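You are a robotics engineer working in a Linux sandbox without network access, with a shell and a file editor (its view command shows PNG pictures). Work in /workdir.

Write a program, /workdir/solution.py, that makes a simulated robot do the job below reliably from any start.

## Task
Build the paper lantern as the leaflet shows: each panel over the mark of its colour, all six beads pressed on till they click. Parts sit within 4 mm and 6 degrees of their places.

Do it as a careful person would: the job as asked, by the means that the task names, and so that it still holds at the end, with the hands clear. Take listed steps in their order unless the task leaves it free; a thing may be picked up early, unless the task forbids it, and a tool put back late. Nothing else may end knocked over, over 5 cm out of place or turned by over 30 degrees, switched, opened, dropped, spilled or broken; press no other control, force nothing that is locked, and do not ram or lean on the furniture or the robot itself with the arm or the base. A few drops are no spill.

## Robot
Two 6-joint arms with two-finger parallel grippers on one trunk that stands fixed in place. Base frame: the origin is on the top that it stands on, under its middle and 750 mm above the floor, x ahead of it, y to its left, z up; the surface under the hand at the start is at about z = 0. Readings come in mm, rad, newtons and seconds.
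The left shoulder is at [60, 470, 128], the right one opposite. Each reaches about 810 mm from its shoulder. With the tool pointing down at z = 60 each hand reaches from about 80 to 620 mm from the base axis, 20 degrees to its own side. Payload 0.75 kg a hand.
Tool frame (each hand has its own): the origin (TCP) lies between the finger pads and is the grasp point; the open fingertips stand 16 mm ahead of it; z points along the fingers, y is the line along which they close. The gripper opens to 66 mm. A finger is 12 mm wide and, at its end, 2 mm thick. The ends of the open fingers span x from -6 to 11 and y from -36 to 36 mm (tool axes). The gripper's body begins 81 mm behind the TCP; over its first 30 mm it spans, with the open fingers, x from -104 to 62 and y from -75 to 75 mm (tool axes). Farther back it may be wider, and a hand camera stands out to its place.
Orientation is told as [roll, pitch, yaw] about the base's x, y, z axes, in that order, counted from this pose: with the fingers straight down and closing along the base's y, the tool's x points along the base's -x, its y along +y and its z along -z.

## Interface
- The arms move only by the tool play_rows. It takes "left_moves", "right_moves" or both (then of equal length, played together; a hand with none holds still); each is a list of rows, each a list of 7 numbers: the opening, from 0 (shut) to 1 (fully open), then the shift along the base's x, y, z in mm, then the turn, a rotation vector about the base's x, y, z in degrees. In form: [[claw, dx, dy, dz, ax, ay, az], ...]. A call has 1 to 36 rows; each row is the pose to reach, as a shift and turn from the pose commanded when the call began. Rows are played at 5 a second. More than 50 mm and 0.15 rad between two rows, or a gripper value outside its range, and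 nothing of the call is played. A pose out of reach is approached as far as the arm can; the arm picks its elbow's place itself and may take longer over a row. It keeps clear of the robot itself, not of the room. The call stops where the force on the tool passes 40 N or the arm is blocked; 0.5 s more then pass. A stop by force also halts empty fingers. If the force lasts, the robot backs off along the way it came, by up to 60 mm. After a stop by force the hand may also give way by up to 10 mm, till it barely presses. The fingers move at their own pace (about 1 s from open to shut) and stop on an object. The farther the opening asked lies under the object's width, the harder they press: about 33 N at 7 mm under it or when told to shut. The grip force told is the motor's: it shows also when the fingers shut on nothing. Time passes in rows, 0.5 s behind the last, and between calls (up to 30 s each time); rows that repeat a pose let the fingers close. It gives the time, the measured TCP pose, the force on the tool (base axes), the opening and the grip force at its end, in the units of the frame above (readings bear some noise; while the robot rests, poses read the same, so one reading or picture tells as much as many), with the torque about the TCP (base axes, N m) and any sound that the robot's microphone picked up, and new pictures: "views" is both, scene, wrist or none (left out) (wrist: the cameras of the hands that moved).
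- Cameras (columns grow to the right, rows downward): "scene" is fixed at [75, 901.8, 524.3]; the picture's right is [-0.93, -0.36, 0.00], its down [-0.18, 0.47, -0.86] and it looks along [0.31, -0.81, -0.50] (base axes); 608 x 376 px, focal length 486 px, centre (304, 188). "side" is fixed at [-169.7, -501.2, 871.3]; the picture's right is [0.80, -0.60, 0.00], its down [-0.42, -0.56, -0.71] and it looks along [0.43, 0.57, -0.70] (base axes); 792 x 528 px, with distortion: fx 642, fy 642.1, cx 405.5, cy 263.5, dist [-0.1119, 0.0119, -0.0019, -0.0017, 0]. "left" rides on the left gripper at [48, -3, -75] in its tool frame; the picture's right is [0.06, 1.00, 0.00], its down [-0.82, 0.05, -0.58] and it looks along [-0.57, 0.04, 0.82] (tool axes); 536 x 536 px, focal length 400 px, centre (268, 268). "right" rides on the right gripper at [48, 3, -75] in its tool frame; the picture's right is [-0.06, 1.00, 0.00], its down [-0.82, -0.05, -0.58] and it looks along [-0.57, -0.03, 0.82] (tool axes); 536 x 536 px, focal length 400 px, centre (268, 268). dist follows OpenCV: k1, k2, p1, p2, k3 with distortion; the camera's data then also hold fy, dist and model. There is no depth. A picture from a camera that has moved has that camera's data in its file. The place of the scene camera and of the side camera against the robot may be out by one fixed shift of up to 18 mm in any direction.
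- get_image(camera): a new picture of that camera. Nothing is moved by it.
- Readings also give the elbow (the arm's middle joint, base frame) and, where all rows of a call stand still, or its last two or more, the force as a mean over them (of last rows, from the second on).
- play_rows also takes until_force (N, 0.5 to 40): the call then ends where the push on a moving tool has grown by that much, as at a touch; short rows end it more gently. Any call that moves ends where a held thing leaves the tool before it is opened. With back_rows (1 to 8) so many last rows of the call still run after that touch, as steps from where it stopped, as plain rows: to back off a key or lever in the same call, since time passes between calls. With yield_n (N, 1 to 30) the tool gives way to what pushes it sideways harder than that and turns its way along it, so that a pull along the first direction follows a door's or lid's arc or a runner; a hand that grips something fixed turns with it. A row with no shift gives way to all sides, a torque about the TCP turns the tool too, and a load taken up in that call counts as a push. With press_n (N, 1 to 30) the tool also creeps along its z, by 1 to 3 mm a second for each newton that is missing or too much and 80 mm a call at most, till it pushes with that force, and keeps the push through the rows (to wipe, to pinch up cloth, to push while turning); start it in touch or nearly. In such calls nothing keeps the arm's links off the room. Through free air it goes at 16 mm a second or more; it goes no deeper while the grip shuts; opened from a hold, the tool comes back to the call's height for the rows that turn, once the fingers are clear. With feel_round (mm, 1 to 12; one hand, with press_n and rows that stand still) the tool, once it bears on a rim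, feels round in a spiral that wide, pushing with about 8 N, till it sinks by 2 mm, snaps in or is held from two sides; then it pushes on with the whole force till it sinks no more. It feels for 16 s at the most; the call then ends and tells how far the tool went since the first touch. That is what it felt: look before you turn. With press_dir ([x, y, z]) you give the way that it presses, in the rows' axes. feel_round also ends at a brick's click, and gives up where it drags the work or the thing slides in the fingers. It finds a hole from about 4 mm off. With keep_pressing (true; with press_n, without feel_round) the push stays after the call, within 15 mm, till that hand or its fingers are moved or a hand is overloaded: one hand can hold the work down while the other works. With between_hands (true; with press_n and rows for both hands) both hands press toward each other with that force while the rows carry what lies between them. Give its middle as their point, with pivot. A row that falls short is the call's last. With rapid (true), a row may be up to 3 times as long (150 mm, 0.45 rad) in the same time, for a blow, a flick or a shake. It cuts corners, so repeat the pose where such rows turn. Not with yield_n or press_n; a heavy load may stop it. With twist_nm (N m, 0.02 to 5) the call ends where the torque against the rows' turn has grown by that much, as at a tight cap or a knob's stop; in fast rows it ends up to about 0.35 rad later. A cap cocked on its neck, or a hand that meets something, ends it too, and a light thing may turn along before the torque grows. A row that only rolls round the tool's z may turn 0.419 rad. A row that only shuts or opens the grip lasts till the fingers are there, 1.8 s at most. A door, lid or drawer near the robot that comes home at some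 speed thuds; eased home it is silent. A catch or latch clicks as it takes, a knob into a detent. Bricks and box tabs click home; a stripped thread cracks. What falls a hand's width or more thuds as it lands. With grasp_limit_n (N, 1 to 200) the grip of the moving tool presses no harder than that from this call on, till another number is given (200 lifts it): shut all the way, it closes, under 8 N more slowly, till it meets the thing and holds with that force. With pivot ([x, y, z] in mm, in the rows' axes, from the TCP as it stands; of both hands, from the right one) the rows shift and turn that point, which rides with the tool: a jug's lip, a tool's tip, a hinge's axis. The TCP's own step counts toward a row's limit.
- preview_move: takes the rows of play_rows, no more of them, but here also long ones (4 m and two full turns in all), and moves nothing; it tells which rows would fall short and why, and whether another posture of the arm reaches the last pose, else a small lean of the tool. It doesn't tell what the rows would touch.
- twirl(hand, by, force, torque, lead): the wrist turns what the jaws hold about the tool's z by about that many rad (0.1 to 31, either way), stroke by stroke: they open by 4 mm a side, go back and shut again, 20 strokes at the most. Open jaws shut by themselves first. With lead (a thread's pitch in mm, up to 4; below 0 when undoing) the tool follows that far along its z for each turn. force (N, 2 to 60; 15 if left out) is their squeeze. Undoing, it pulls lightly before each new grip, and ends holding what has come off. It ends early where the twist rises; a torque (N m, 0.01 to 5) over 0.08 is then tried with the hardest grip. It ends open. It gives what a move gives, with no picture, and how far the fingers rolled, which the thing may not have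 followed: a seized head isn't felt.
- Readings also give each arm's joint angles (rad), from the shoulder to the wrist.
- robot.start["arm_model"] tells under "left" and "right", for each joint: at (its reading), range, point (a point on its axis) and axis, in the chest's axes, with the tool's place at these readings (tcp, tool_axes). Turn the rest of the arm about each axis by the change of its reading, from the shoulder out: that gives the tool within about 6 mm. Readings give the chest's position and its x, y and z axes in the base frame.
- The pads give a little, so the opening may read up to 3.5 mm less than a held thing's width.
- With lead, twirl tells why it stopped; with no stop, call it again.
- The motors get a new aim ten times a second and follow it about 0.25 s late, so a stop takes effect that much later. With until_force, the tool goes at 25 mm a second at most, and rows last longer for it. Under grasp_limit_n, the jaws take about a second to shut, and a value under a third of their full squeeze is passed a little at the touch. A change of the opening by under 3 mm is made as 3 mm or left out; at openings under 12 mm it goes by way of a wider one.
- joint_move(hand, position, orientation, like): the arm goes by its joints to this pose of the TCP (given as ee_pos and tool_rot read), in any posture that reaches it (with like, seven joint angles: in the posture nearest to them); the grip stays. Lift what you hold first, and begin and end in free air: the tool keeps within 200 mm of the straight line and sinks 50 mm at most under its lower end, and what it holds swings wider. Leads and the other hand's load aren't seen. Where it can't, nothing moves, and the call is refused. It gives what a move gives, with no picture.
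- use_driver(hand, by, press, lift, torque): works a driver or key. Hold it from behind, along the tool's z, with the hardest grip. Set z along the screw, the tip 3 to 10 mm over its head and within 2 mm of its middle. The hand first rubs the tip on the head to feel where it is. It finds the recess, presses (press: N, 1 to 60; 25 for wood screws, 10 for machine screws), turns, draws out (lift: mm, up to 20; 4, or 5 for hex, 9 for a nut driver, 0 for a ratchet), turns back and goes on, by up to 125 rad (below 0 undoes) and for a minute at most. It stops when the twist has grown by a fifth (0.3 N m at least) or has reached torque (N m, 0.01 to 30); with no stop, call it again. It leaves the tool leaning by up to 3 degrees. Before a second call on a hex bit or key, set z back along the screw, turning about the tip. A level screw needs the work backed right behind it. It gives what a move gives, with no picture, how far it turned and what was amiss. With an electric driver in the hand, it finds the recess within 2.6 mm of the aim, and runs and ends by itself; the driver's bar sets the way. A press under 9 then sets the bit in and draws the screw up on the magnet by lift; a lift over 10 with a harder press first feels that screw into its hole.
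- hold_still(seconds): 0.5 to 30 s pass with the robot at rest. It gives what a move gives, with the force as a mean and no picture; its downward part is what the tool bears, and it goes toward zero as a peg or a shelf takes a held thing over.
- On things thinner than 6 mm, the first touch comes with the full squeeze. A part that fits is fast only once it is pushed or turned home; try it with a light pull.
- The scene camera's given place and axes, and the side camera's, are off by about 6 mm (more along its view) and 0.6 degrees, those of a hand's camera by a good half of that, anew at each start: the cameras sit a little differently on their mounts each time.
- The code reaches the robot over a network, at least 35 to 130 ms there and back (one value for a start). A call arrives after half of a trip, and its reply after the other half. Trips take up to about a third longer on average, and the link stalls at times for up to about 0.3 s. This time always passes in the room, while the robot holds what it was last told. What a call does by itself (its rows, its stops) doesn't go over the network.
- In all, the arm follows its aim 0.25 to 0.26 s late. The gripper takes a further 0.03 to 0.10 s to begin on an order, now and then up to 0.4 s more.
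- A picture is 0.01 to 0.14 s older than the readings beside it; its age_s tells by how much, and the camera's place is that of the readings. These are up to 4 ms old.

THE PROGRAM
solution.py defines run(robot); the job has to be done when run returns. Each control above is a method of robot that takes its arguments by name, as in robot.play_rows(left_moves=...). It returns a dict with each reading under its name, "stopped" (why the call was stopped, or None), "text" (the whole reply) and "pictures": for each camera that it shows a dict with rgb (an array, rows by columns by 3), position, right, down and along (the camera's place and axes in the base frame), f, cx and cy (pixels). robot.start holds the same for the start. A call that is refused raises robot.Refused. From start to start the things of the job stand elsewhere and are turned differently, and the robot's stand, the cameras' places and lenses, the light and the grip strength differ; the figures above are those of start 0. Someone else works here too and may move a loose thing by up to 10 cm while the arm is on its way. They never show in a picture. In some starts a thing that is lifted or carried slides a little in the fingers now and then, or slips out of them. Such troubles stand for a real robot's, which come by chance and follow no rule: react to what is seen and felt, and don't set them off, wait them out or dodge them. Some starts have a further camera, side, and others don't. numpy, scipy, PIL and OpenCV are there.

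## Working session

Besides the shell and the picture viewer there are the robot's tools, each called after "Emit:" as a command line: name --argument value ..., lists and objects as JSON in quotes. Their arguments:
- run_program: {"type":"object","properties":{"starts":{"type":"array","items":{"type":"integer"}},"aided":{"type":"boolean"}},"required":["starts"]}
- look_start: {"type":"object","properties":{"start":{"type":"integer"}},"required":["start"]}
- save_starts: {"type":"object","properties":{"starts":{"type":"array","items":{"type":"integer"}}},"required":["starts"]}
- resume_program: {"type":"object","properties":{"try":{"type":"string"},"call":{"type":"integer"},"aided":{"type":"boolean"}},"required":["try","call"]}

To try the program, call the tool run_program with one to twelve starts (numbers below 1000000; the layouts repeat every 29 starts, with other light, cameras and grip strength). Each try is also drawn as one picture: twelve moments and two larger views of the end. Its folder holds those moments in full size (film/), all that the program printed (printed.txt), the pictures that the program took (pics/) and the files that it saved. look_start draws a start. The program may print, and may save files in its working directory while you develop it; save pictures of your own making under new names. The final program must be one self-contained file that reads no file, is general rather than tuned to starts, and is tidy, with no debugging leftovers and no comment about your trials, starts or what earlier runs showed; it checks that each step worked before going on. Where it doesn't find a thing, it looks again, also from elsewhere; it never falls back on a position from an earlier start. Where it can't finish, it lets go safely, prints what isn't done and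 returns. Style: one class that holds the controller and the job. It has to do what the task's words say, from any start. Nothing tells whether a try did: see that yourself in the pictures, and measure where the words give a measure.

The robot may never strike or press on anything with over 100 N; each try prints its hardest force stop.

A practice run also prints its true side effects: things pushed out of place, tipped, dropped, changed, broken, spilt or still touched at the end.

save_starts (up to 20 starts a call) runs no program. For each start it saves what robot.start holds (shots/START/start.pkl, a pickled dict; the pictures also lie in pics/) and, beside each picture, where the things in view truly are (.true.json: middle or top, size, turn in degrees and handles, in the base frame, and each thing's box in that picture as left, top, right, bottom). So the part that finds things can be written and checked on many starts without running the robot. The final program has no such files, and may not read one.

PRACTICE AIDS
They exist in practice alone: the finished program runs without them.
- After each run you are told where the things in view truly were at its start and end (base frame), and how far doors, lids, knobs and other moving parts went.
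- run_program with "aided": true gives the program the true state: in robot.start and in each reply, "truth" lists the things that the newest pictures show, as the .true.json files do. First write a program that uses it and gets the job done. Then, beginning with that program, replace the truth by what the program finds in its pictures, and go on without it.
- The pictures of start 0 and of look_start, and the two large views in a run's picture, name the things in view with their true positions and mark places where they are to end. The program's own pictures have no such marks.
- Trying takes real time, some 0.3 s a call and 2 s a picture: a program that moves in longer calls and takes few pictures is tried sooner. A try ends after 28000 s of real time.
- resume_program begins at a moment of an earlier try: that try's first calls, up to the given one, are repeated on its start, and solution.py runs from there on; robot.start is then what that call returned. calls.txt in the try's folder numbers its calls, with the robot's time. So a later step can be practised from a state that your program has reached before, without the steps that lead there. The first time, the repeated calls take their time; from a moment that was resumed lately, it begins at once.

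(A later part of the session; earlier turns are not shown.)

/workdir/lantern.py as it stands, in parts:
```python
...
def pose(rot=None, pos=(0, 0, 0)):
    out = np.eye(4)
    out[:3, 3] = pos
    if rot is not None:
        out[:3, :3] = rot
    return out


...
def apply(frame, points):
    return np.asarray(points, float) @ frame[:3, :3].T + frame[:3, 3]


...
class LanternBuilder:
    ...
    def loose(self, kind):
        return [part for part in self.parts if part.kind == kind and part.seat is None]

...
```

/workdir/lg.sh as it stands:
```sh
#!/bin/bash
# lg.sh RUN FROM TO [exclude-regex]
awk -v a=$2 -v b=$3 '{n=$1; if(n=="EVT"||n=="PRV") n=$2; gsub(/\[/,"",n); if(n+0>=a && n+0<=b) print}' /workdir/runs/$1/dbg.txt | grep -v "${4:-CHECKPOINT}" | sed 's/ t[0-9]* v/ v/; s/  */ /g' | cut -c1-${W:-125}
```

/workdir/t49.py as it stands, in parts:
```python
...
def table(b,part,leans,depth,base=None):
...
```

```bash
cd /workdir && W=150 ./lg.sh 055_start135 351 360 'settle\|  fit'; echo; W=150 ./lg.sh 055_start134 466 546 'settle\|  fit' | cut -d' ' -f3- | cut -c1-100 | head -30; W=150 ./lg.sh 055_start134 466 546 | wc -l;  cat > t50.py <<'E'
from t49 import *
b=fake('055_start134','t546'); part=min(b.loose('bead'),key=lambda p:np.linalg.norm(p.frame[:2,3]-(182,343))); print(part.frame[:3,3],part.frame[:3,2],b.board.frame[:3,3],b.base.frame[:3,3],[p.frame[:3,3].round() for p in b.loose('bead')])
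print('     ',''.join('%4d'%a for a in range(0,360,15)))
table(b,part,range(-130,131,20),12.5)
print('as upright'); table(b,part,range(-50,51,10),14.5,pose(None,apply(part.frame,9*UP)-9*UP))
E
python3 t50.py
```

```text
[351 v84] identify bead True [185.1 400.1 -0.7] tilt 0
PRV 352 6 short: row 4, 5, 6 (row 4: the arm would meet the robot's body; short by 29.0 mm and 0.0 
PRV 353 6 short: row 4, 5, 6 (row 4: the arm would meet the robot's body; short by 14.0 mm and 0.0 
PRV 354 6 short: row 4, 5, 6 (row 4: the arm would meet the robot's body; short by 33.0 mm and 0.0 
PRV 355 11 short: row 11 (row 11: the arm would meet the robot's body; short by 16.0 mm and 0.0 rad;
PRV 356 6 short: row 4, 5, 6 (row 4: the arm would meet the robot's body; short by 33.0 mm and 0.0 
PRV 358 5 short: row 5 (row 5: the arm would meet the robot's body; short by 20.0 mm and 0.0 rad; n
PRV 359 5 short: row 5 (row 5: the arm would meet the robot's body; short by 14.0 mm and 0.0 rad; n
[359 v84] plan left bead [185. 400. -1.] score -17.9 lean 10 cpu 1.0
PRV 360 8 short: row 4, 5, 6, 7, 8 (row 4: the arm would meet the robot's body; short by 2.0 mm and
[360 v84] TROUBLE no clear way travel:1037 < go:1043 < take:1529 < take_upright:1727 < set_bead:1816 < build:2046
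[360 v84] CHECKPOINT t360

8 short: row 1, 2, 3, 4, 5, 7, 8 (row 1: the arm would meet the robot's body; short by 11.0
8 short: row 1, 2, 3, 4, 5, 6, 7, 8 (row 1: the arm would meet the robot's body; short by 1
plan left bead [182. 343. 8.] score -13.0 lean 80 cpu 7.2
24 short: row 19, 20, 21, 22, 23, 24 (row 19: the arm would meet the robot's body; short by 
24 short: row 22, 23, 24 (row 22: the arm would meet the robot's body; short by 6.0 mm and 0
23 short: row 21, 22, 23 (row 21: the arm would meet the robot's body; short by 3.0 mm and 0
23 short: row 21, 22, 23 (row 21: the arm would meet the robot's body; short by 3.0 mm and 0
16 short: row 15, 16 (row 15: the arm would meet the robot's body; short by 5.0 mm and 0.052
23 short: row 22, 23 (row 22: the arm would meet the robot's body; short by 6.0 mm and 0.07 
1 short: row 1 (row 1: the arm would meet the robot's body; short by 8.0 mm and 0.0 rad; no
2 short: row 1, 2 (row 1: the arm would meet the robot's body; short by 12.0 mm and 0.0 rad
3 short: row 2, 3 (row 2: the arm would meet the robot's body; short by 8.0 mm and 0.0 rad;
25 short: row 19, 20, 21, 22, 23, 24, 25 (row 19: the arm would meet the robot's body; short
26 short: row 24, 25, 26 (row 24: the arm would meet the robot's body; short by 3.0 mm and 0
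19 short: row 13, 14, 15, 16, 17, 18, 19 (row 13: the arm would meet the robot's body; short
TROUBLE no clear way travel:1037 < go:1043 < take:1529 < rearrange:1717 < take_upright:1728 < set_be
CHECKPOINT t546
16
[182.33 343.16   8.42] [-0.99 -0.11  0.07] [337.88 435.65  -0.03] [241.9  180.17  -0.16] [array([268., 362.,   5.]), array([421., 476.,   5.]), array([200., 516.,   5.]), array([342., 444.,   5.]), array([344., 375.,   5.]), array([182., 343.,   8.])]
         0  15  30  45  60  75  90 105 120 135 150 165 180 195 210 225 240 255 270 285 300 315 330 345
-130    ^   ^   ^   ^   ^   ^   ^   ^  po  po  po  po  bo  bo  bo  bo  bo   ^   ^   ^   ^   ^   ^   ^
-110    ^   ^   ^   ^   ^   ^   ^  po  po  po  po  po  bo  bo  bo  bo  bo  bo   ^   ^   ^   ^   ^   ^
 -90    ^   ^   ^   ^   ^   ^   ^  po  po  po  ro -12  ro  -5  tb  fo  fo  fo   ^   ^   ^   ^   ^   ^
 -70    ^   ^   ^   ^   ^   ^   ^  ba  po  po  po  tb  -4  fo   q   q   q   q   ^   ^   ^   ^   ^   ^
 -50    ^   ^   ^   ^   ^   ^   ^  ba  po  po  ro  tb -10  fo   q   q   q   q   ^   ^   ^   ^   ^   ^
 -30    ^   ^   ^   ^   ^   ^   ^   ^  tb  tb  tb  tb  fo   q   q  fo  fo   ^   ^   ^   ^   ^   ^   ^
 -10    ^   ^   ^   ^   ^   ^   ^   ^   ^   ^  tb  fo   q   q  fo   ^   ^   ^   ^   ^   ^   ^   ^   ^
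  10   fo  fo  fo   ^   ^   ^   ^   ^   ^   ^   ^   ^   ^   ^   ^   ^   ^   ^   ^   ^   ^   ^  fo  fo
  30   fo  fo  fo  fo  fo   ^   ^   ^   ^   ^   ^   ^   ^   ^   ^   ^   ^   ^   ^   ^  tb  tb  tb  tb
  50   -9  fo   q   q   q   q   ^   ^   ^   ^   ^   ^   ^   ^   ^   ^   ^   ^   ^  ba  tb  tb  tb  tb
  70   -4  fo   q   q   q   q   ^   ^   ^   ^   ^   ^   ^   ^   ^   ^   ^   ^   ^  ba  po  po  po  tb
  90   ro  -7   q  fo  fo  fo   ^   ^   ^   ^   ^   ^   ^   ^   ^   ^   ^   ^   ^  po  po  po  ro -12
 110   bo   q   q  fo  fo  fo   ^   ^   ^   ^   ^   ^   ^   ^   ^   ^   ^   ^   ^  po  po  po  po  po
 130   bo   q  bo  bo  bo   ^   ^   ^   ^   ^   ^   ^   ^   ^   ^   ^   ^   ^   ^   ^  po  po  po  po
as upright
 -50   bo  be  bo  bo  bo  fo  fo   q   q   q   q   q  fo  tb  tb  bo  po  po  po  po  po  po  po  po
 -40   po  bo  bo  bo  bo  bo  fo   q   q   q   q  fo  fo  -5  -4  bo  bo  po  po  po  po  po  po  po
 -30   po  bo  bo  bo  bo  bo  bo  fo   q   q  fo  fo  -6  -4  -4  bo  bo  po  po  ro  ro  po  ro  po
 -20   po  bo  bo  bo  bo  bo  bo  fo  fo   q  fo  -8  -3  -3  -9  bo  bo  po  po  ro  po  po  ro  bo
 -10   ro  bo  bo  bo  bo  bo  bo  bo  fo   q  fo  -4  -3  -5  bo  bo  bo  ro  ro  po  po  po  ro  bo
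   0   -5  bo  bo  bo  bo  bo  bo  bo  bo   q  bo  bo  -7  bo  bo  bo  bo  bo  ro  ro  po  po  bo  bo
  10   -2  -5  bo  bo  bo  bo  bo  bo   q   q  bo  bo  ro  bo  bo  bo  bo  bo  bo  ro  ro  bo  bo  -3
  20   -3  -4 -10  bo  bo  bo  ro  ro   q   q   q  bo  po  bo  bo  bo  bo  bo  bo  bo  bo  bo  -4  -3
  30   -7  -5  -5  bo  bo  po  ro   q   q   q   q  po  po  bo  bo  bo  bo  bo  bo  bo   q   q  fo  -8
  40   fo  -6  -6  bo  bo  po  po   q   q   q   q  po  po  bo  bo  bo  bo  bo  fo   q   q   q   q  fo
  50   fo  -7  -6  bo  po  po  po   q   q   q   q   q  bo  bo  bo  bo  bo  fo  fo   q   q   q   q   q
```

```bash
cd /workdir; ls; wc -l src/*.py lantern.py; cat wrapper.py
```

```text
__pycache__
aimerr.py
build.py
cal1.py
cal2.py
cal3.py
dev.py
devrun.py
e30.py
e31.py
e32.py
e33.py
e34.py
e35.py
e36.py
e37.py
e38.py
e39.py
e40.py
e41.py
e42.py
e43.py
e44.py
e45.py
ed.py
fake.py
lantern.py
lg.sh
o1.txt
o2.txt
pics
runs
shots
solution.py
src
src_v1
src_v2
src_v3
src_v4
src_v5
src_v6
start0
t1.py
t10.py
t11.py
t2.py
t20.py
t21.py
t22.py
t23.py
t24.py
t25.py
t26.py
t27.py
t28.py
t29.py
t3.py
t30.py
t31.py
t32.py
t33.py
t34.py
t35.py
t36.py
t37.py
t38.py
t39.py
t4.py
t40.py
t41.py
t42.py
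t43.py
t44.py
t45.py
t46.py
t47.py
t48.py
t49.py
t5.py
t50.py
t6.py
t7.py
t8.py
t9.py
tr.py
v
wrapper.py
   248 src/a_head.py
   475 src/b_vision.py
   541 src/c_control.py
   201 src/d_find.py
   277 src/e_hand.py
   312 src/f_job.py
     4 src/z_tail.py
  2058 lantern.py
  4116 total
import sys; sys.path.insert(0,'/workdir')
from devrun import *
def run(robot): main(robot)
```

```bash
cd /workdir; cat src/a_head.py src/b_vision.py
```

```text
"""Builds the paper lantern: posts, candle, roof, beads, then the red, yellow and green panels."""
import functools
import itertools
import re
from types import SimpleNamespace as Record

import cv2
import numpy as np
from scipy.sparse.csgraph import dijkstra
from scipy.spatial import ConvexHull
from scipy.spatial.distance import cdist
from scipy.spatial.transform import Rotation

JOINTS = [0, 1, 3, 4, 5, 6]
UP = np.array([0.0, 0.0, 1.0])
OPENING = 66.0
BAND = np.array([4.0, 10.0, 8.0, 3.5, 3.5, 4.0]) / 1000    # half the dead band of each joint, rad
SAG = np.array([6.0, 20.0, 28.0, 8.0, 16.0, 8.0]) / 1000    # the most that each joint hangs off its command, rad
REACH = np.array([400.0, 450.0, 400.0, 200.0, 250.0, 120.0])    # about how far each joint swings the hand, mm / rad
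STIFFNESS = np.array([43.0, 265.0, 227.0, 10.4, 37.0, 10.4]) * 1000    # of each joint, N mm / rad
FINGER = np.array([(7.5, -0.5, 17), (7.5, 3.5, 17), (-7, -0.5, 17), (19, 22, -30), (17, 70, -45),
                   (-15, 70, -55), (-33, 4, -55)])    # what hides the hand camera's view
AREAS = {"left": (250, 900), "middle": (20, 250), "right": (-900, 20)}    # strips of the table, by y

# The kit, in mm. A part's frame has its origin under its middle; a hexagon has a corner on x.
BASE_TOP = 32.0
POST_CIRCLE = 82.0
SLOT_APOTHEM = 71.0
ROOF_THICK = 8.0
BOARD_TOP = 8.0
HOLE_FLOOR = 8.0
POST_SHOULDER = 143.5

# For each kind: its width in the grip, the fingers' gap around it, how far the hand may be off as it grips, the height
# of its middle, the height over its seat at which the seat takes it, and that up to which the way down is narrow.
KINDS = {"post": Record(width=12.0, spread=34.0, play=8.0, middle=82.0, engage=24.0, above=44.0),
         "candle": Record(width=37.8, spread=54.0, play=6.0, middle=24.0, engage=8.0, above=90.0),
         "roof": Record(width=26.0, spread=48.0, play=9.0, middle=8.0, engage=20.5, above=45.0),
         "bead": Record(width=17.8, spread=27.0, play=5.0, middle=9.0, engage=12.5, above=40.0),
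         "panel": Record(width=12.0, spread=26.0, play=6.0, middle=76.0, engage=138.0, above=0.0)}
TAB_ENDS = Record(width=56.0, spread=OPENING, play=8.0)    # more ways to pinch a panel
SIDES = Record(width=61.0, spread=OPENING, play=8.0)
EDGE = Record(width=5.0, spread=26.0, play=8.0)
ALL_ROUND = np.radians(np.arange(0, 360, 15))

# Colour weights that are higher inside a feature than around it.
TINT = {"red": (1.0, -0.6, -0.4), "yellow": (0.3, 0.7, -0.8), "green": (-0.6, 1.0, -0.2),
        "gold": (0.55, 0.1, -1.0), "dark": (-0.4, -0.3, -0.3), "any": (0.0, 0.0, 0.0)}
# The hue, how far it may be off, and the saturations from which the colour is possible and sure.
HUES = {"bead": (40, 20, 0.55, 0.8), "red": (2, 13, 0.42, 0.56), "yellow": (55, 17, 0.31, 0.41),
        "green": (130, 40, 0.2, 0.34)}


# ---------------------------------------------------------------- geometry

def pose(rot=None, pos=(0, 0, 0)):
    out = np.eye(4)
    out[:3, 3] = pos
    if rot is not None:
        out[:3, :3] = rot
    return out


def rotation(vector):
    return cv2.Rodrigues(np.asarray(vector, float))[0]


def rotvec(rot):
    return Rotation.from_matrix(rot[:3, :3]).as_rotvec()


def yawed(angle, pos=(0, 0, 0)):
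    return pose(rotation(UP * angle), pos)


def yaw_of(frame):
    return np.arctan2(frame[1, 0], frame[0, 0])


def inverse(frame):
    return pose(frame[:3, :3].T, -frame[:3, :3].T @ frame[:3, 3])


def apply(frame, points):
    return np.asarray(points, float) @ frame[:3, :3].T + frame[:3, 3]


def shifted(frame, shift):
    return pose(frame[:3, :3], frame[:3, 3] + shift)


def raised(frame, height):
    return shifted(frame, UP * height)


def backed(frame, distance):
    """The tool's pose drawn back along its fingers."""
    return shifted(frame, -distance * frame[:3, 2])


def nudged(frame, step):
    """The frame turned about its own origin by step[:3] and shifted by step[3:]."""
    return pose(rotation(step[:3]) @ frame[:3, :3], frame[:3, 3] + step[3:])


def gap(start, end):
    """The step that nudges start into end."""
    return np.r_[rotvec(end[:3, :3] @ start[:3, :3].T), end[:3, 3] - start[:3, 3]]


def apart(first, second):
    return np.linalg.norm(first[:3, 3] - second[:3, 3])


def unit(vectors):
    return vectors / np.maximum(np.linalg.norm(vectors, axis=-1, keepdims=True), 1e-9)


def wrap(angle, period=2 * np.pi):
    return (angle + period / 2) % period - period / 2


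def level(angle):
    return np.array([np.cos(angle), np.sin(angle), 0.0])


def tool_pose(pos, heading, lean=0.0, roll=0.0):
    """Fingers down, then leaning out along the heading; at roll 0 the camera is behind them."""
    rot = rotation(UP * heading) @ rotation([0, -lean, 0]) @ np.diag([-1.0, 1.0, -1.0])
    return pose(rot @ rotation(UP * roll), pos)


def pointing(axis, pos):
    """The frame at pos with its z along the axis and its y level."""
    return yawed(np.arctan2(axis[1], axis[0]), pos) @ pose(rotation((0, np.arccos(np.clip(axis[2], -1, 1)), 0)))


def all_round(frame):
    """The frame turned to all sides about the z axis that it is given in."""
    return [yawed(turn) @ frame for turn in ALL_ROUND]


def tilt_of(frame):
    return np.degrees(np.arccos(np.clip(frame[2, 2], -1, 1)))


def lever(point, origin):
    """Maps a (turn, shift) step about origin to the same step about point."""
    out = np.eye(6)
    out[3:, :3] = np.cross(np.eye(3), point - origin).T
    return out


# ---------------------------------------------------------------- shapes
# A shape is a list of convex pieces, each a cloud of points in the part's frame.

def turned(*profile):
    """A solid of revolution with these (radius, height) corners."""
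    spokes = np.array([level(a) for a in np.arange(48) * np.pi / 24])
    return np.vstack([radius * spokes + height * UP for radius, height in profile])


def block(half_x, half_y, low, high):
    return np.array(list(itertools.product((-half_x, half_x), (-half_y, half_y), (low, high))), float)


def hexagon(apothem, low, high):
    return np.array([apothem / np.cos(np.pi / 6) * level(k * np.pi / 3) + z * UP
                     for k in range(6) for z in (low, high)])


SHAPES = {
    "base": [hexagon(85, 0, BASE_TOP), turned((24.2, BASE_TOP), (24.2, 40))],
    "post": [turned((4.2, 0), (6, 2), (6, 143.5)), turned((3, 143.5), (3, 160), (1.2, 164))],
    "cup": [turned((11, 0), (11, 20))],
    "candle": [turned((18, 0), (19, 0.9), (19.1, 48.1), (18.2, 49.6)),
               turned((2.1, 46), (4, 52.4), (3.8, 57.8), (0.7, 68))],
    "roof": [hexagon(84.8, 0, ROOF_THICK), turned((13, 20), (13, 39), (8, 44))],
    "bead": [turned((7.5, 0), (8.6, 2.4), (8.9, 6), (8.9, 9), (8.7, 12.2), (7.5, 15.2), (5.5, 17.2), (3, 18.5),
                    (0.5, 19))],
    "panel": [block(2.5, 30.5, 0, 138), block(6, 28, 138, 152)],
    "rack": [block(9, 36, 0, 25)],
    "board": [block(155, 110, 0, BOARD_TOP)],
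    "foot": [turned((105, 0), (105, 12)), turned((68, 12), (68, 90)), turned((55, 90), (55, 190))],
    "pole": [turned((50, -200), (50, 400))]}
LOOSE = (1.0, 1.0, 1.0, 99, 99, 99)    # slacks for a fit: any pose, or a level one at its height
LEVEL = (1e-4, 1e-4, 0.2, 20, 20, 1)


def distance(shape, frame, points):
    """How far each point is from the round or boxed bounds of the shape's pieces."""
    local, nearest = apply(inverse(frame), points), np.inf
    for piece in shape:
        low, high = piece.min(0), piece.max(0)
        outside = np.maximum(local - high, low - local)
        if len(piece) > 8:
            outside[..., 0] = np.linalg.norm(local[..., :2], axis=-1) - high[0]
            outside = outside[..., ::2]
        nearest = np.minimum(nearest, np.linalg.norm(np.maximum(outside, 0), axis=-1)
                             + np.minimum(outside.max(-1), 0))
    return nearest


@functools.lru_cache
def hand_balls(opening):
    """Balls (x, y, z, radius) in the tool frame that fill the hand."""
    balls = [(52, 0, -80, 15), (30, 0, -82, 12), (-40, 0, -122, 20), (-64, 0, -117, 26), (-83, 0, -110, 26)]
    balls += [(0, 0, z, 31) for z in range(-110, -215, -25)]
    balls += [(x, y, -80, 13) for x in (-6, 6) for y in np.linspace(-64, 64, 9)]
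    for z, half_width, thick in ((14.5, 6.5, 3), (10, 8, 5), (4, 10, 7.5), (-4, 13, 11), (-15, 17, 16),
                                 (-28, 22, 21), (-43, 28, 26), (-58, 22, 22)):
        radius = thick / 2
        balls += [(k * (half_width - radius), side * (opening / 2 + radius), z, radius)
                  for k in (-1, 0, 1) for side in (-1, 1)]
    return np.array(balls, float)


def placed_balls(balls, frame):
    return np.c_[apply(frame, balls[:, :3]), balls[:, 3]]


def skin(shape):
    """Small balls all over a shape."""
    points = np.vstack([np.linspace(first, second, int(np.linalg.norm(second - first) / 12) + 2)
                        for piece in shape
                        for first, second in itertools.combinations(piece[::6 if len(piece) > 12 else 1], 2)])
    cells = np.unique(np.floor(points / 13), axis=0, return_index=True)[1]
    return np.c_[points[cells], np.full(len(cells), 1.0)]


SKINS = {kind: skin(SHAPES[kind]) for kind in ("post", "candle", "roof", "bead", "panel")}
PLANES = {kind: [np.unique(ConvexHull(piece[::4 if len(piece) > 12 else 1]).equations.round(3), axis=0)
                 for piece in shape] for kind, shape in SHAPES.items()}
BOUNDS = {kind: (UP * shape[-1][:, 2].max() / 2,
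                 np.linalg.norm(np.vstack(shape) - UP * shape[-1][:, 2].max() / 2, axis=1).max() + 1)
          for kind, shape in SHAPES.items()}


def covered(kind, frame, eye, points):
    """Which points a part hides from an eye."""
    eye, points = apply(inverse(frame), eye), apply(inverse(frame), points)
    rays = points - eye - 2.5 * unit(points - eye)
    hidden = np.zeros(len(points), bool)
    for planes in PLANES[kind]:
        rate = rays @ planes[:, :3].T + 1e-9
        cross = (0.6 - planes[:, 3] - planes[:, :3] @ eye) / rate
        hidden |= np.where(rate < 0, cross, 0).max(1) < np.where(rate > 0, cross, 1).min(1).clip(max=1)
    return hidden

# ---------------------------------------------------------------- edge models
# A model is an array with one row a point: place, outward normal, normal of its face, tint.

def edge_points(places, outward, face, tint):
    places = np.asarray(places, float)
    return np.hstack([places] + [np.broadcast_to(part, places.shape)
                                 for part in (outward, face, TINT[tint])])


def placed(model, frame):
    rot = frame[:3, :3].T
    return np.hstack([apply(frame, model[:, :3]), model[:, 3:6] @ rot, model[:, 6:9] @ rot,
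                      model[:, 9:]])


def circle_edge(centre, radius, count, tint, outward=1, face=UP):
    spokes = np.array([level(a) for a in np.arange(count) * 2 * np.pi / count])
    return edge_points(centre + radius * spokes, outward * spokes, face, tint)


def box_edge(centre, along, across, corner, tint, spacing=5.0):
    """The outline of a rectangle with the two half sides given, leaving out its corners."""
    face = unit(np.cross(along, across))
    sides = []
    for side, other in ((along, across), (across, along)):
        half = max(np.linalg.norm(side) - corner, 0.0)
        steps = np.linspace(-half, half, int(2 * half / spacing) + 2)[:, None] * unit(np.array(side))
        for sign in (1, -1):
            out = sign * np.array(other, float)
            sides.append(edge_points(centre + steps + out, unit(out), face, tint))
    return np.vstack(sides)


def hexagon_edge(height):
    rim = [(84.9, y, height) for y in np.linspace(-42, 42, 12)]
    return edge_points(rim, (1, 0, 0), UP, "any")


def outline(shape, eye, spacing=3.0, tint="any"):
    """The model of the outline that a shape shows to an eye."""
    ahead = unit(shape[0].mean(0) - eye)
    across = np.linalg.svd(ahead[None])[2][1:]

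    def flat(points):
        return (1000 * (points - eye) @ across.T / ((points - eye) @ ahead)[:, None]).astype(np.float32)

    rims = [piece[cv2.convexHull(flat(piece), returnPoints=False)[:, 0]] for piece in shape]
    parts = []
    for k, rim in enumerate(rims):
        sides = np.roll(rim, -1, axis=0) - rim
        ends = np.cumsum(np.linalg.norm(np.cross(sides, unit(rim - eye)), axis=1) + 1e-9)
        steps = np.arange(spacing / 2, ends[-1], spacing)
        side = np.searchsorted(ends, steps)
        share = 1 - (ends[side] - steps) / np.diff(np.r_[0, ends])[side]
        places = rim[side] + sides[side] * share[:, None]
        face = unit(eye - places)
        outward = unit(np.cross(sides[side], face))
        outward *= np.sign(((places - rim.mean(0)) * outward).sum(1))[:, None]
        shown = np.ones(len(places), bool)
        for other in rims[:k] + rims[k + 1:]:
            shown &= ~within(flat(other), flat(places + 0.5 * outward))
        parts.append(edge_points(places, outward, face, tint)[shown])
    return np.vstack(parts)


def within(polygon, points, margin=0.0):
    """Which points lie in a convex polygon, or within the margin of it."""
    sides = np.roll(polygon, -1, axis=0) - polygon
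    inward = unit(sides[:, ::-1] * (1, -1))
    inward *= np.sign(((polygon.mean(0) - polygon) * inward).sum(1))[:, None]
    return (points @ inward.T - (polygon * inward).sum(1) >= -margin).all(1)


def post_model(eye):
    """The outlines of the post and its pin, densest at their ends."""
    body, pin = outline(SHAPES["post"], eye, 0.7), outline(SHAPES["post"][1:], eye, 0.7)
    model = np.vstack([body[body[:, 2] < 143.6], pin[(pin[:, 2] > 144) | (eye[2] > 150)]])
    at_end = np.abs(model[:, 2:3] - (0, POST_SHOULDER, 162)).min(1) < 2.5
    return np.vstack([model[at_end | (np.arange(len(model)) % 5 == 0)], circle_edge(164 * UP, 1.3, 10, "any")])


def bead_model(eye):
    return outline(SHAPES["bead"], eye, 1.0, "gold")


def candle_model(eye):
    flame = outline(SHAPES["candle"][1:], eye, 1.5, "gold")
    return np.vstack([outline(SHAPES["candle"][:1], eye, 2.5), flame[(flame[:, 2] > 50) | (eye[2] > 90)],
                      circle_edge(49.6 * UP, 15.8, 30, "dark")])


def panel_model(colour, eye):
    """The outline, the top of the tab and the frame that is printed on the faces."""
    ink = "green" if colour == "red" else "red"
    face = (np.sign(eye[0]) * 2.5, 0, 69.5)
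    frame = [box_edge(face, (0, np.sign(eye[0]) * (26 + side), 0), (0, 0, 55 + side), 3, ink, 6) for side in (1, -1)]
    frame[1][:, 3:6] *= -1
    return np.vstack([outline(SHAPES["panel"], eye, 4), box_edge(151.8 * UP, (5.8, 0, 0), (0, 27.8, 0), 2, "any", 3),
                      *frame])


def side_angle(side):
    return np.pi / 6 + side * np.pi / 3


def base_marks(colours):
    return np.vstack([placed(box_edge((53, 0, BASE_TOP), (8.15, 0, 0), (0, 22.2, 0), 5, colour),
                             yawed(side_angle(side))) for side, colour in enumerate(colours)])


@functools.lru_cache
def base_model(colours):
    parts = [base_marks(colours), circle_edge((0, 0, 39.6), 24.2, 36, "yellow")]
< truncated lines 363-464 >
...epeat(play, 2) * (1 if len(views) > 1 else 1e-3)]))
    if about is not None:
        change = np.kron(np.eye(2), about[:3, :3].T) @ lever(about[:3, 3], frame[:3, 3])
        prior[:6, :6] = change.T @ prior[:6, :6] @ change
    for reach in reaches:
        rows, offsets, looked = [], [], 0
        for k, view in enumerate(views):
            model = seen_from(view, shape, frame)
            if hidden:
                model = model[~hidden(view, model[:, :3])]
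            points, normal, offset, found = find_edges({**view, "middle": view["middle"] + drifts[k]},
                                                       model, reach)
            looked += len(points)
            points, normal = points[found], normal[found]
            local = apply(inverse(view["cam"]), points)
            pull = np.c_[normal, -(normal * local[:, :2]).sum(1) / local[:, 2]] * view["f"] / local[:, 2:]
            pull = pull @ view["cam"][:3, :3].T
            rows.append(np.c_[np.cross(points - frame[:3, 3], pull), pull,
                              np.kron(np.eye(len(views))[k], normal)])
            offsets.append(offset[found])
        rows, offsets, step = np.vstack(rows), np.concatenate(offsets), np.zeros(len(prior))
        for scale in (reach, reach / 2, reach / 4, reach / 5, reach / 5):
            weight = 1 / (1 + ((offsets - rows @ step) / scale) ** 2) / max(1.0, reach / 2) ** 2
            information = rows.T @ (rows * weight[:, None])
            step = np.linalg.solve(information + prior, rows.T @ (weight * offsets)
                                   - prior @ np.r_[gap(first, frame), drifts.ravel()])
        frame, drifts = nudged(frame, step[:6]), drifts + step[6:].reshape(-1, 2)
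    good = np.exp(-np.square((offsets - rows @ step) / max(0.9, 0.7 * np.mean(play)))).sum()
    return Record(frame=frame, looked=looked, good=good, share=good / max(looked, 1), information=information[:6, :6])


def edge_maps(view):
    """For eight directions, how surely an edge runs across that direction near each pixel."""
    if "edges" not in view:
        dx, dy = (cv2.Sobel(view["soft"], -1, *order, scale=1 / 8) for order in ((1, 0), (0, 1)))
        maps = []
        for x, y, _ in map(level, np.arange(8) * np.pi / 8):
            rise = np.linalg.norm(x * dx + y * dy, axis=2) - 2 * np.linalg.norm(y * dx - x * dy, axis=2)
            maps.append(cv2.dilate(np.clip(rise / 10, 0, 1).astype(np.float32), np.ones((3, 3))))
        view["edges"] = np.where(view["free"] > 0, np.array(maps), np.nan)
    return view["edges"]


def seen_from(view, shape, frame):
    """The model in its place; shape is a model, or gives one for an eye in the part's frame."""
    return placed(shape(apply(inverse(frame), view["cam"][:3, 3])) if callable(shape) else shape, frame)


def match(views, shape, frame, shifts):
    """How well the views show a model's edges at each of these small shifts from a pose."""
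    scores = []
    for view in views:
        model = seen_from(view, shape, frame)
        points = model[:, :3]
        along = project(view, points + 0.1 * np.cross(model[:, 6:9], model[:, 3:6])) - project(view, points)
        bins = np.round(np.arctan2(along[:, 0], -along[:, 1]) * 8 / np.pi).astype(int) % 8
        maps = edge_maps(view)
        pixels = np.clip(project(view, points + shifts[:, None]) + 0.5, 0, maps.shape[1] - 1).astype(int)
        found = maps[bins, pixels[..., 1], pixels[..., 0]]
        scores.append((np.nansum(found, 1), np.isfinite(found).sum(1), np.full(len(shifts), len(points))))
    total, seen, count = np.sum(scores, 0)
    return total / np.maximum(seen, 0.6 * count)


def scan(views, shape, frame, extent, step=2.0):
    """The poses within the (x, y) extent of a pose at which a shape matches, the best first."""
    tile = np.arange(-20, 20, step)
    tile = np.array([(x, y, 0) for x in tile for y in tile])
    found = []
    for x, y in itertools.product(*(np.arange(-reach + 20, reach + 20, 40) for reach in extent)):
        middle = shifted(frame, (x, y, 0))
        scores = match(views, shape, middle, tile)
        for _ in range(2):
            best = scores.argmax()
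            found.append((scores[best], shifted(middle, tile[best])))
            scores[np.linalg.norm(tile - tile[best], axis=1) < 14] = 0
    return sorted(found, key=lambda item: -item[0])


def colour_masks(view):
    hue, saturation, value = cv2.split(cv2.cvtColor(view["soft"] / 255, cv2.COLOR_RGB2HSV))
    return {"yellow": (hue > 42) & (hue < 75) & (saturation > 0.3) & (value > 0.55),
            "green": (hue > 100) & (hue < 175) & (saturation > 0.22) & (value > 0.3),
            "red": (np.abs(wrap(hue, 360)) < 16) & (saturation > 0.45) & (value > 0.55)}


def find_base(view):
    """Guesses at the base's pose and its marks' colours from patches of the marks' size."""
    patches = []
    for colour, mask in colour_masks(view).items():
        mask = cv2.morphologyEx(mask.astype(np.uint8), cv2.MORPH_OPEN, np.ones((3, 3)))
        for outline in cv2.findContours(mask, cv2.RETR_LIST, cv2.CHAIN_APPROX_NONE)[0]:
            flat = on_level(view, outline[:, 0], BASE_TOP)[:, :2].astype(np.float32)
            centre, size, turn = cv2.minAreaRect(flat)
            if 30 < max(size) < 56 and 10 < min(size) < 24:
                patches.append((colour, np.array(centre), np.radians(turn + 90 * (size[0] > size[1]))))
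    guesses = []
    for (_, centre, across), flip in itertools.product(patches, (0, np.pi)):
        marks = np.array([53 * level(across + flip + k * np.pi / 3)[:2] for k in range(6)])
        pairs = [(k, patch) for k in range(6) for patch in patches
                 if np.linalg.norm(centre - marks[0] + marks[k] - patch[1]) < 14]
        colours = {k % 3: patch[0] for k, patch in pairs}
        if len(set(colours.values())) == 2 and len(colours) == 2:
            colours[3 - sum(colours)] = ({"red", "yellow", "green"} - set(colours.values())).pop()
        if len(pairs) >= 3 and len(set(colours.values())) == 3:
            middle = np.mean([patch[1] - marks[k] for k, patch in pairs], 0)
            guesses.append((len(pairs), yawed(across + flip - np.pi / 6, (*middle, 0)),
                            tuple(colours[k % 3] for k in range(6))))
    return [guess[1:] for guess in sorted(guesses, key=lambda guess: -guess[0])[:3]]


def find_roof(view, middle, extent):
    """Guesses at the roof's pose: its circles give the place, its slots the turn."""
    guesses = []
    for _, frame in scan([view], roof_circles()[::2], pose(None, middle), extent, 2.5)[:3]:
        turns = [frame @ yawed(angle) for angle in np.radians(np.arange(0, 60, 2))]
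        guesses.append(max(turns, key=lambda turn: match([view], roof_model(), turn, np.zeros((1, 3)))[0]))
    return guesses


def find_panels(views, middle, extent):
    """Guesses at the poses and colours of upright panels, from the tops of their tabs."""
    top = box_edge(152 * UP, (6, 0, 0), (0, 28, 0), 2, "any", 6)
    found = [item for turn in np.radians(np.arange(0, 180, 5)) for item in scan(views, top, yawed(turn, middle), extent)]
    masks, guesses = [colour_masks(view) for view in views], []
    for _, frame in sorted((item for item in found if item[0] > 0.76), key=lambda item: -item[0]):
        places = apply(frame, [(0, y, 152) for y in range(-24, 25, 6)])
        shares = {colour: np.mean([sample(mask[colour].astype(np.float32), project(view, places)[None])
                                   for view, mask in zip(views, masks)]) for colour in masks[0]}
        colour = max(shares, key=shares.get)
        if shares[colour] > 0.3 and all(apart(frame, guess[0]) > 8 for guess in guesses):
            guesses.append((frame, colour))
    return guesses


def bars(view):
    """How surely each pixel lies in a pale bar of a lying post's width with two sharp flanks."""
    grey, grid, best = view["soft"].mean(2), np.mgrid[-20:21, -20:21].T, 0
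    layers = np.dstack([grey / 2, grey - cv2.GaussianBlur(grey, (0, 0), 2.5)])
    for x, y, _ in map(level, np.arange(24) * np.pi / 24):
        across, along = grid @ (x, y), grid @ (-y, x)
        kernel = across * np.exp(-across ** 2 / 1.5 - along ** 2 / 200)
        rise = cv2.filter2D(layers, -1, kernel / np.abs(kernel).sum())
        flanks = [cv2.dilate((side * rise).min(2), np.uint8((abs(side * across + 5.5) < 2.2) & (abs(along) < 0.8)))
                  for side in (1, -1)]
        best = np.maximum(best, np.minimum(*flanks))
    return np.clip((best - 1.8) / 2, 0, 1)


def likeness(view, kind):
    """How much each pixel has the white of the candle, a post's look, the gold of a bead or a panel's colour."""
    hue, saturation, value = cv2.split(cv2.cvtColor(view["soft"] / 255, cv2.COLOR_RGB2HSV))
    if kind == "candle":
        return np.clip((0.3 - saturation) / 0.12, 0, 1) * np.clip((value - 0.55) / 0.3, 0, 1)
    if kind == "post":
        return cv2.dilate(bars(view) * ((abs(hue - 42) < 14) & (saturation > 0.15) & (value > 0.55)), np.ones((5, 5)))
    middle, off, least, sure = HUES[kind]
    hue = wrap(hue - middle, 360)
    if kind == "yellow":
        saturation += hue / 60    # wood is both paler and redder
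    return (np.clip((saturation - least) / (sure - least), 0, 1) * np.clip((value - 0.2) / 0.2, 0, 1)
            * (np.abs(hue) < off)).astype(np.float32)


def spots(views, kind, middle, extent, radius, hidden):
    """Places level with middle that have the kind's colour over the radius and not around, the best first."""
    grid = np.stack(np.meshgrid(*(np.arange(-reach, reach, radius / 6) for reach in extent), [0]), -1)
    grid = grid[:, :, 0] + middle
    spread = np.hypot(*np.mgrid[-12:13, -12:13])
    scores = []
    for view in views:
        pixels = project(view, grid)
        shown = in_sight(view, pixels)
        shown[shown] = ~hidden(view, grid[shown])
        shown, means = shown.astype(np.float32), []
        for ring in (spread < 5.5, (spread > 8.5) & (spread < 12)):
            total, weight = (cv2.filter2D(layer, -1, (ring / ring.sum()).astype(np.float32))
                             for layer in (sample(likeness(view, kind), pixels) * shown, shown))
            means.append(np.where(weight > 0.5, total / np.maximum(weight, 0.5), np.nan))
        scores.append(means[0] - means[1])
    score = np.nansum(scores, 0) / (np.isfinite(scores).sum(0) + 0.3)
    peaks = (score == cv2.dilate(score, np.ones((13, 13)))) & (score > 0.15)
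    return sorted(zip(score[peaks], grid[peaks]), key=lambda spot: -spot[0])


def with_evidence(view, part, known):
    """The view with two more layers: how much each pixel looks like the part, and whether it could show it."""
    like = cv2.morphologyEx(likeness(view, part.colour or part.kind), cv2.MORPH_CLOSE, np.ones((5, 5)))
    telling = view["free"].copy()
    for other in (other for other in known if other.kind in (*KINDS, "base")):
        cover = np.zeros_like(telling)
        for piece in other.shape:
            pixels = project(view, apply(other.frame, piece)).clip(-5000, 5000)
            cv2.fillConvexPoly(cover, cv2.convexHull(pixels.astype(np.int32)), 1)
        unlike = other.seat is None and other.colour not in (None, part.colour)
        telling[cv2.dilate(cover, np.ones((5, 5))) > unlike * 2 * like] = 0
    return {**view, "evidence": cv2.GaussianBlur(np.dstack([like * telling, telling]).astype(np.float32), (0, 0), 1.5)}


def ends_shown(views, part, frame):
    """From -1 to 1: how much more the views look like a post or a panel just within its ends than just beyond."""
    length, half = 2 * KINDS[part.kind].middle, part.shape[0][:, 1].max()
    places = apply(frame, [(0, y * half, z) for z in (6, length - 6, -7, length + 7) for y in (-0.6, 0, 0.6)])
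    found = np.array([sample(view["evidence"], project(view, places)[None])[0, :, 0] for view in views])
    return found[:, :6].mean() - found[:, 6:].mean()


def fallen_pose(views, part, middle, extent, random):
    """The pose of its middle at which a post or a panel, turned anyhow, best covers its colour, and how well."""
    half = part.shape[0].max(0) * (1, 1, 0) + KINDS[part.kind].middle * UP
    lines = np.r_[half[1] * np.array([-0.9, 0, 0.9]), -half[1] - 8, half[1] + 8]
    probes = np.array(list(itertools.product([0], lines, np.linspace(-1, 1, 11) * half[2])))
    inside = np.abs(probes[:, 1]) < half[1]
    middles = middle + random.uniform(-1, 1, (20000, 3)) * extent
    turns = Rotation.from_euler("ZYZ", random.normal(np.pi / 2, (9, 0.4, 9), (20000, 3)))
    for scale in np.geomspace(1, 0.04, 16):
        axes, scores, shares = turns.as_matrix(), 0, []
        for view in views:
            found = sample(view["evidence"], project(view, middles[:, None] + probes @ axes.transpose(0, 2, 1)))
            (colour, shown), beside = found[:, inside].mean(1).T, found[:, ~inside, 0].mean(1)
            away = view["cam"][:3, 3] - middles
            area = np.abs(away[:, None] @ axes)[:, 0] @ (1 / half) / np.linalg.norm(away, axis=1) ** 3
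            scores += area * (colour - 0.7 * beside - 0.4 * (1 - scale) * shown)
            shares.append(colour - 0.7 * beside)
        best = np.argsort(-scores)[:60]
        result = pose(axes[best[0]], middles[best[0]]), np.mean(shares, 0)[best[0]]
        middles = np.repeat(middles[best], 40, 0) + scale * random.normal(0, 12, (2400, 3))
        middles = middles.clip((0, -400, 3), (570, 800, 110))
        turns = Rotation.from_rotvec(scale * random.normal(0, 0.2, (2400, 3))) * turns[np.repeat(best, 40)]
    return result


def hole_evidence(views, frame):
    """From -1 to 1: whether a bead's hole is dark in the views that should show it."""
    votes = []
    for view in views:
        if unit(frame[:3, 3] - view["cam"][:3, 3]) @ frame[:3, 2] > 0.45:
            places = np.vstack([UP, circle_edge((0, 0, 0), 6, 12, "any")[:, :3]])
            red = sample(view["soft"], project(view, apply(frame, places))[None])[0, :, 0]
            votes.append(np.clip((0.55 - red[0] / np.median(red[1:])) / 0.15, -1, 1))
    return np.mean(votes) if votes else 0.0


def meeting(views, kind, spot, radius):
    """Where the lines of sight to a patch of the kind's colour near the spot meet."""
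    normal = np.diag([1e-3, 1e-3, 0.03])
    pull = normal @ spot
    for view in views:
        found = spots([view], kind, spot, (4 * radius, 4 * radius), radius, lambda _, grid: grid[:, 2] < 0)
        for _, place in [item for item in found if np.linalg.norm(item[1] - spot) < 1.7 * radius][:1]:
            ray = unit(place - view["cam"][:3, 3])
            across = np.eye(3) - np.outer(ray, ray)
            normal, pull = normal + across, pull + across @ place
    return np.linalg.solve(normal, pull)


def tipped_axes(*tilts):
    """Up, and for each (tilt, count) so many directions all round at that tilt."""
    return [UP] + [np.cos(tilt) * UP + np.sin(tilt) * level(k * 2 * np.pi / count)
                   for tilt, count in tilts for k in range(count)]
```

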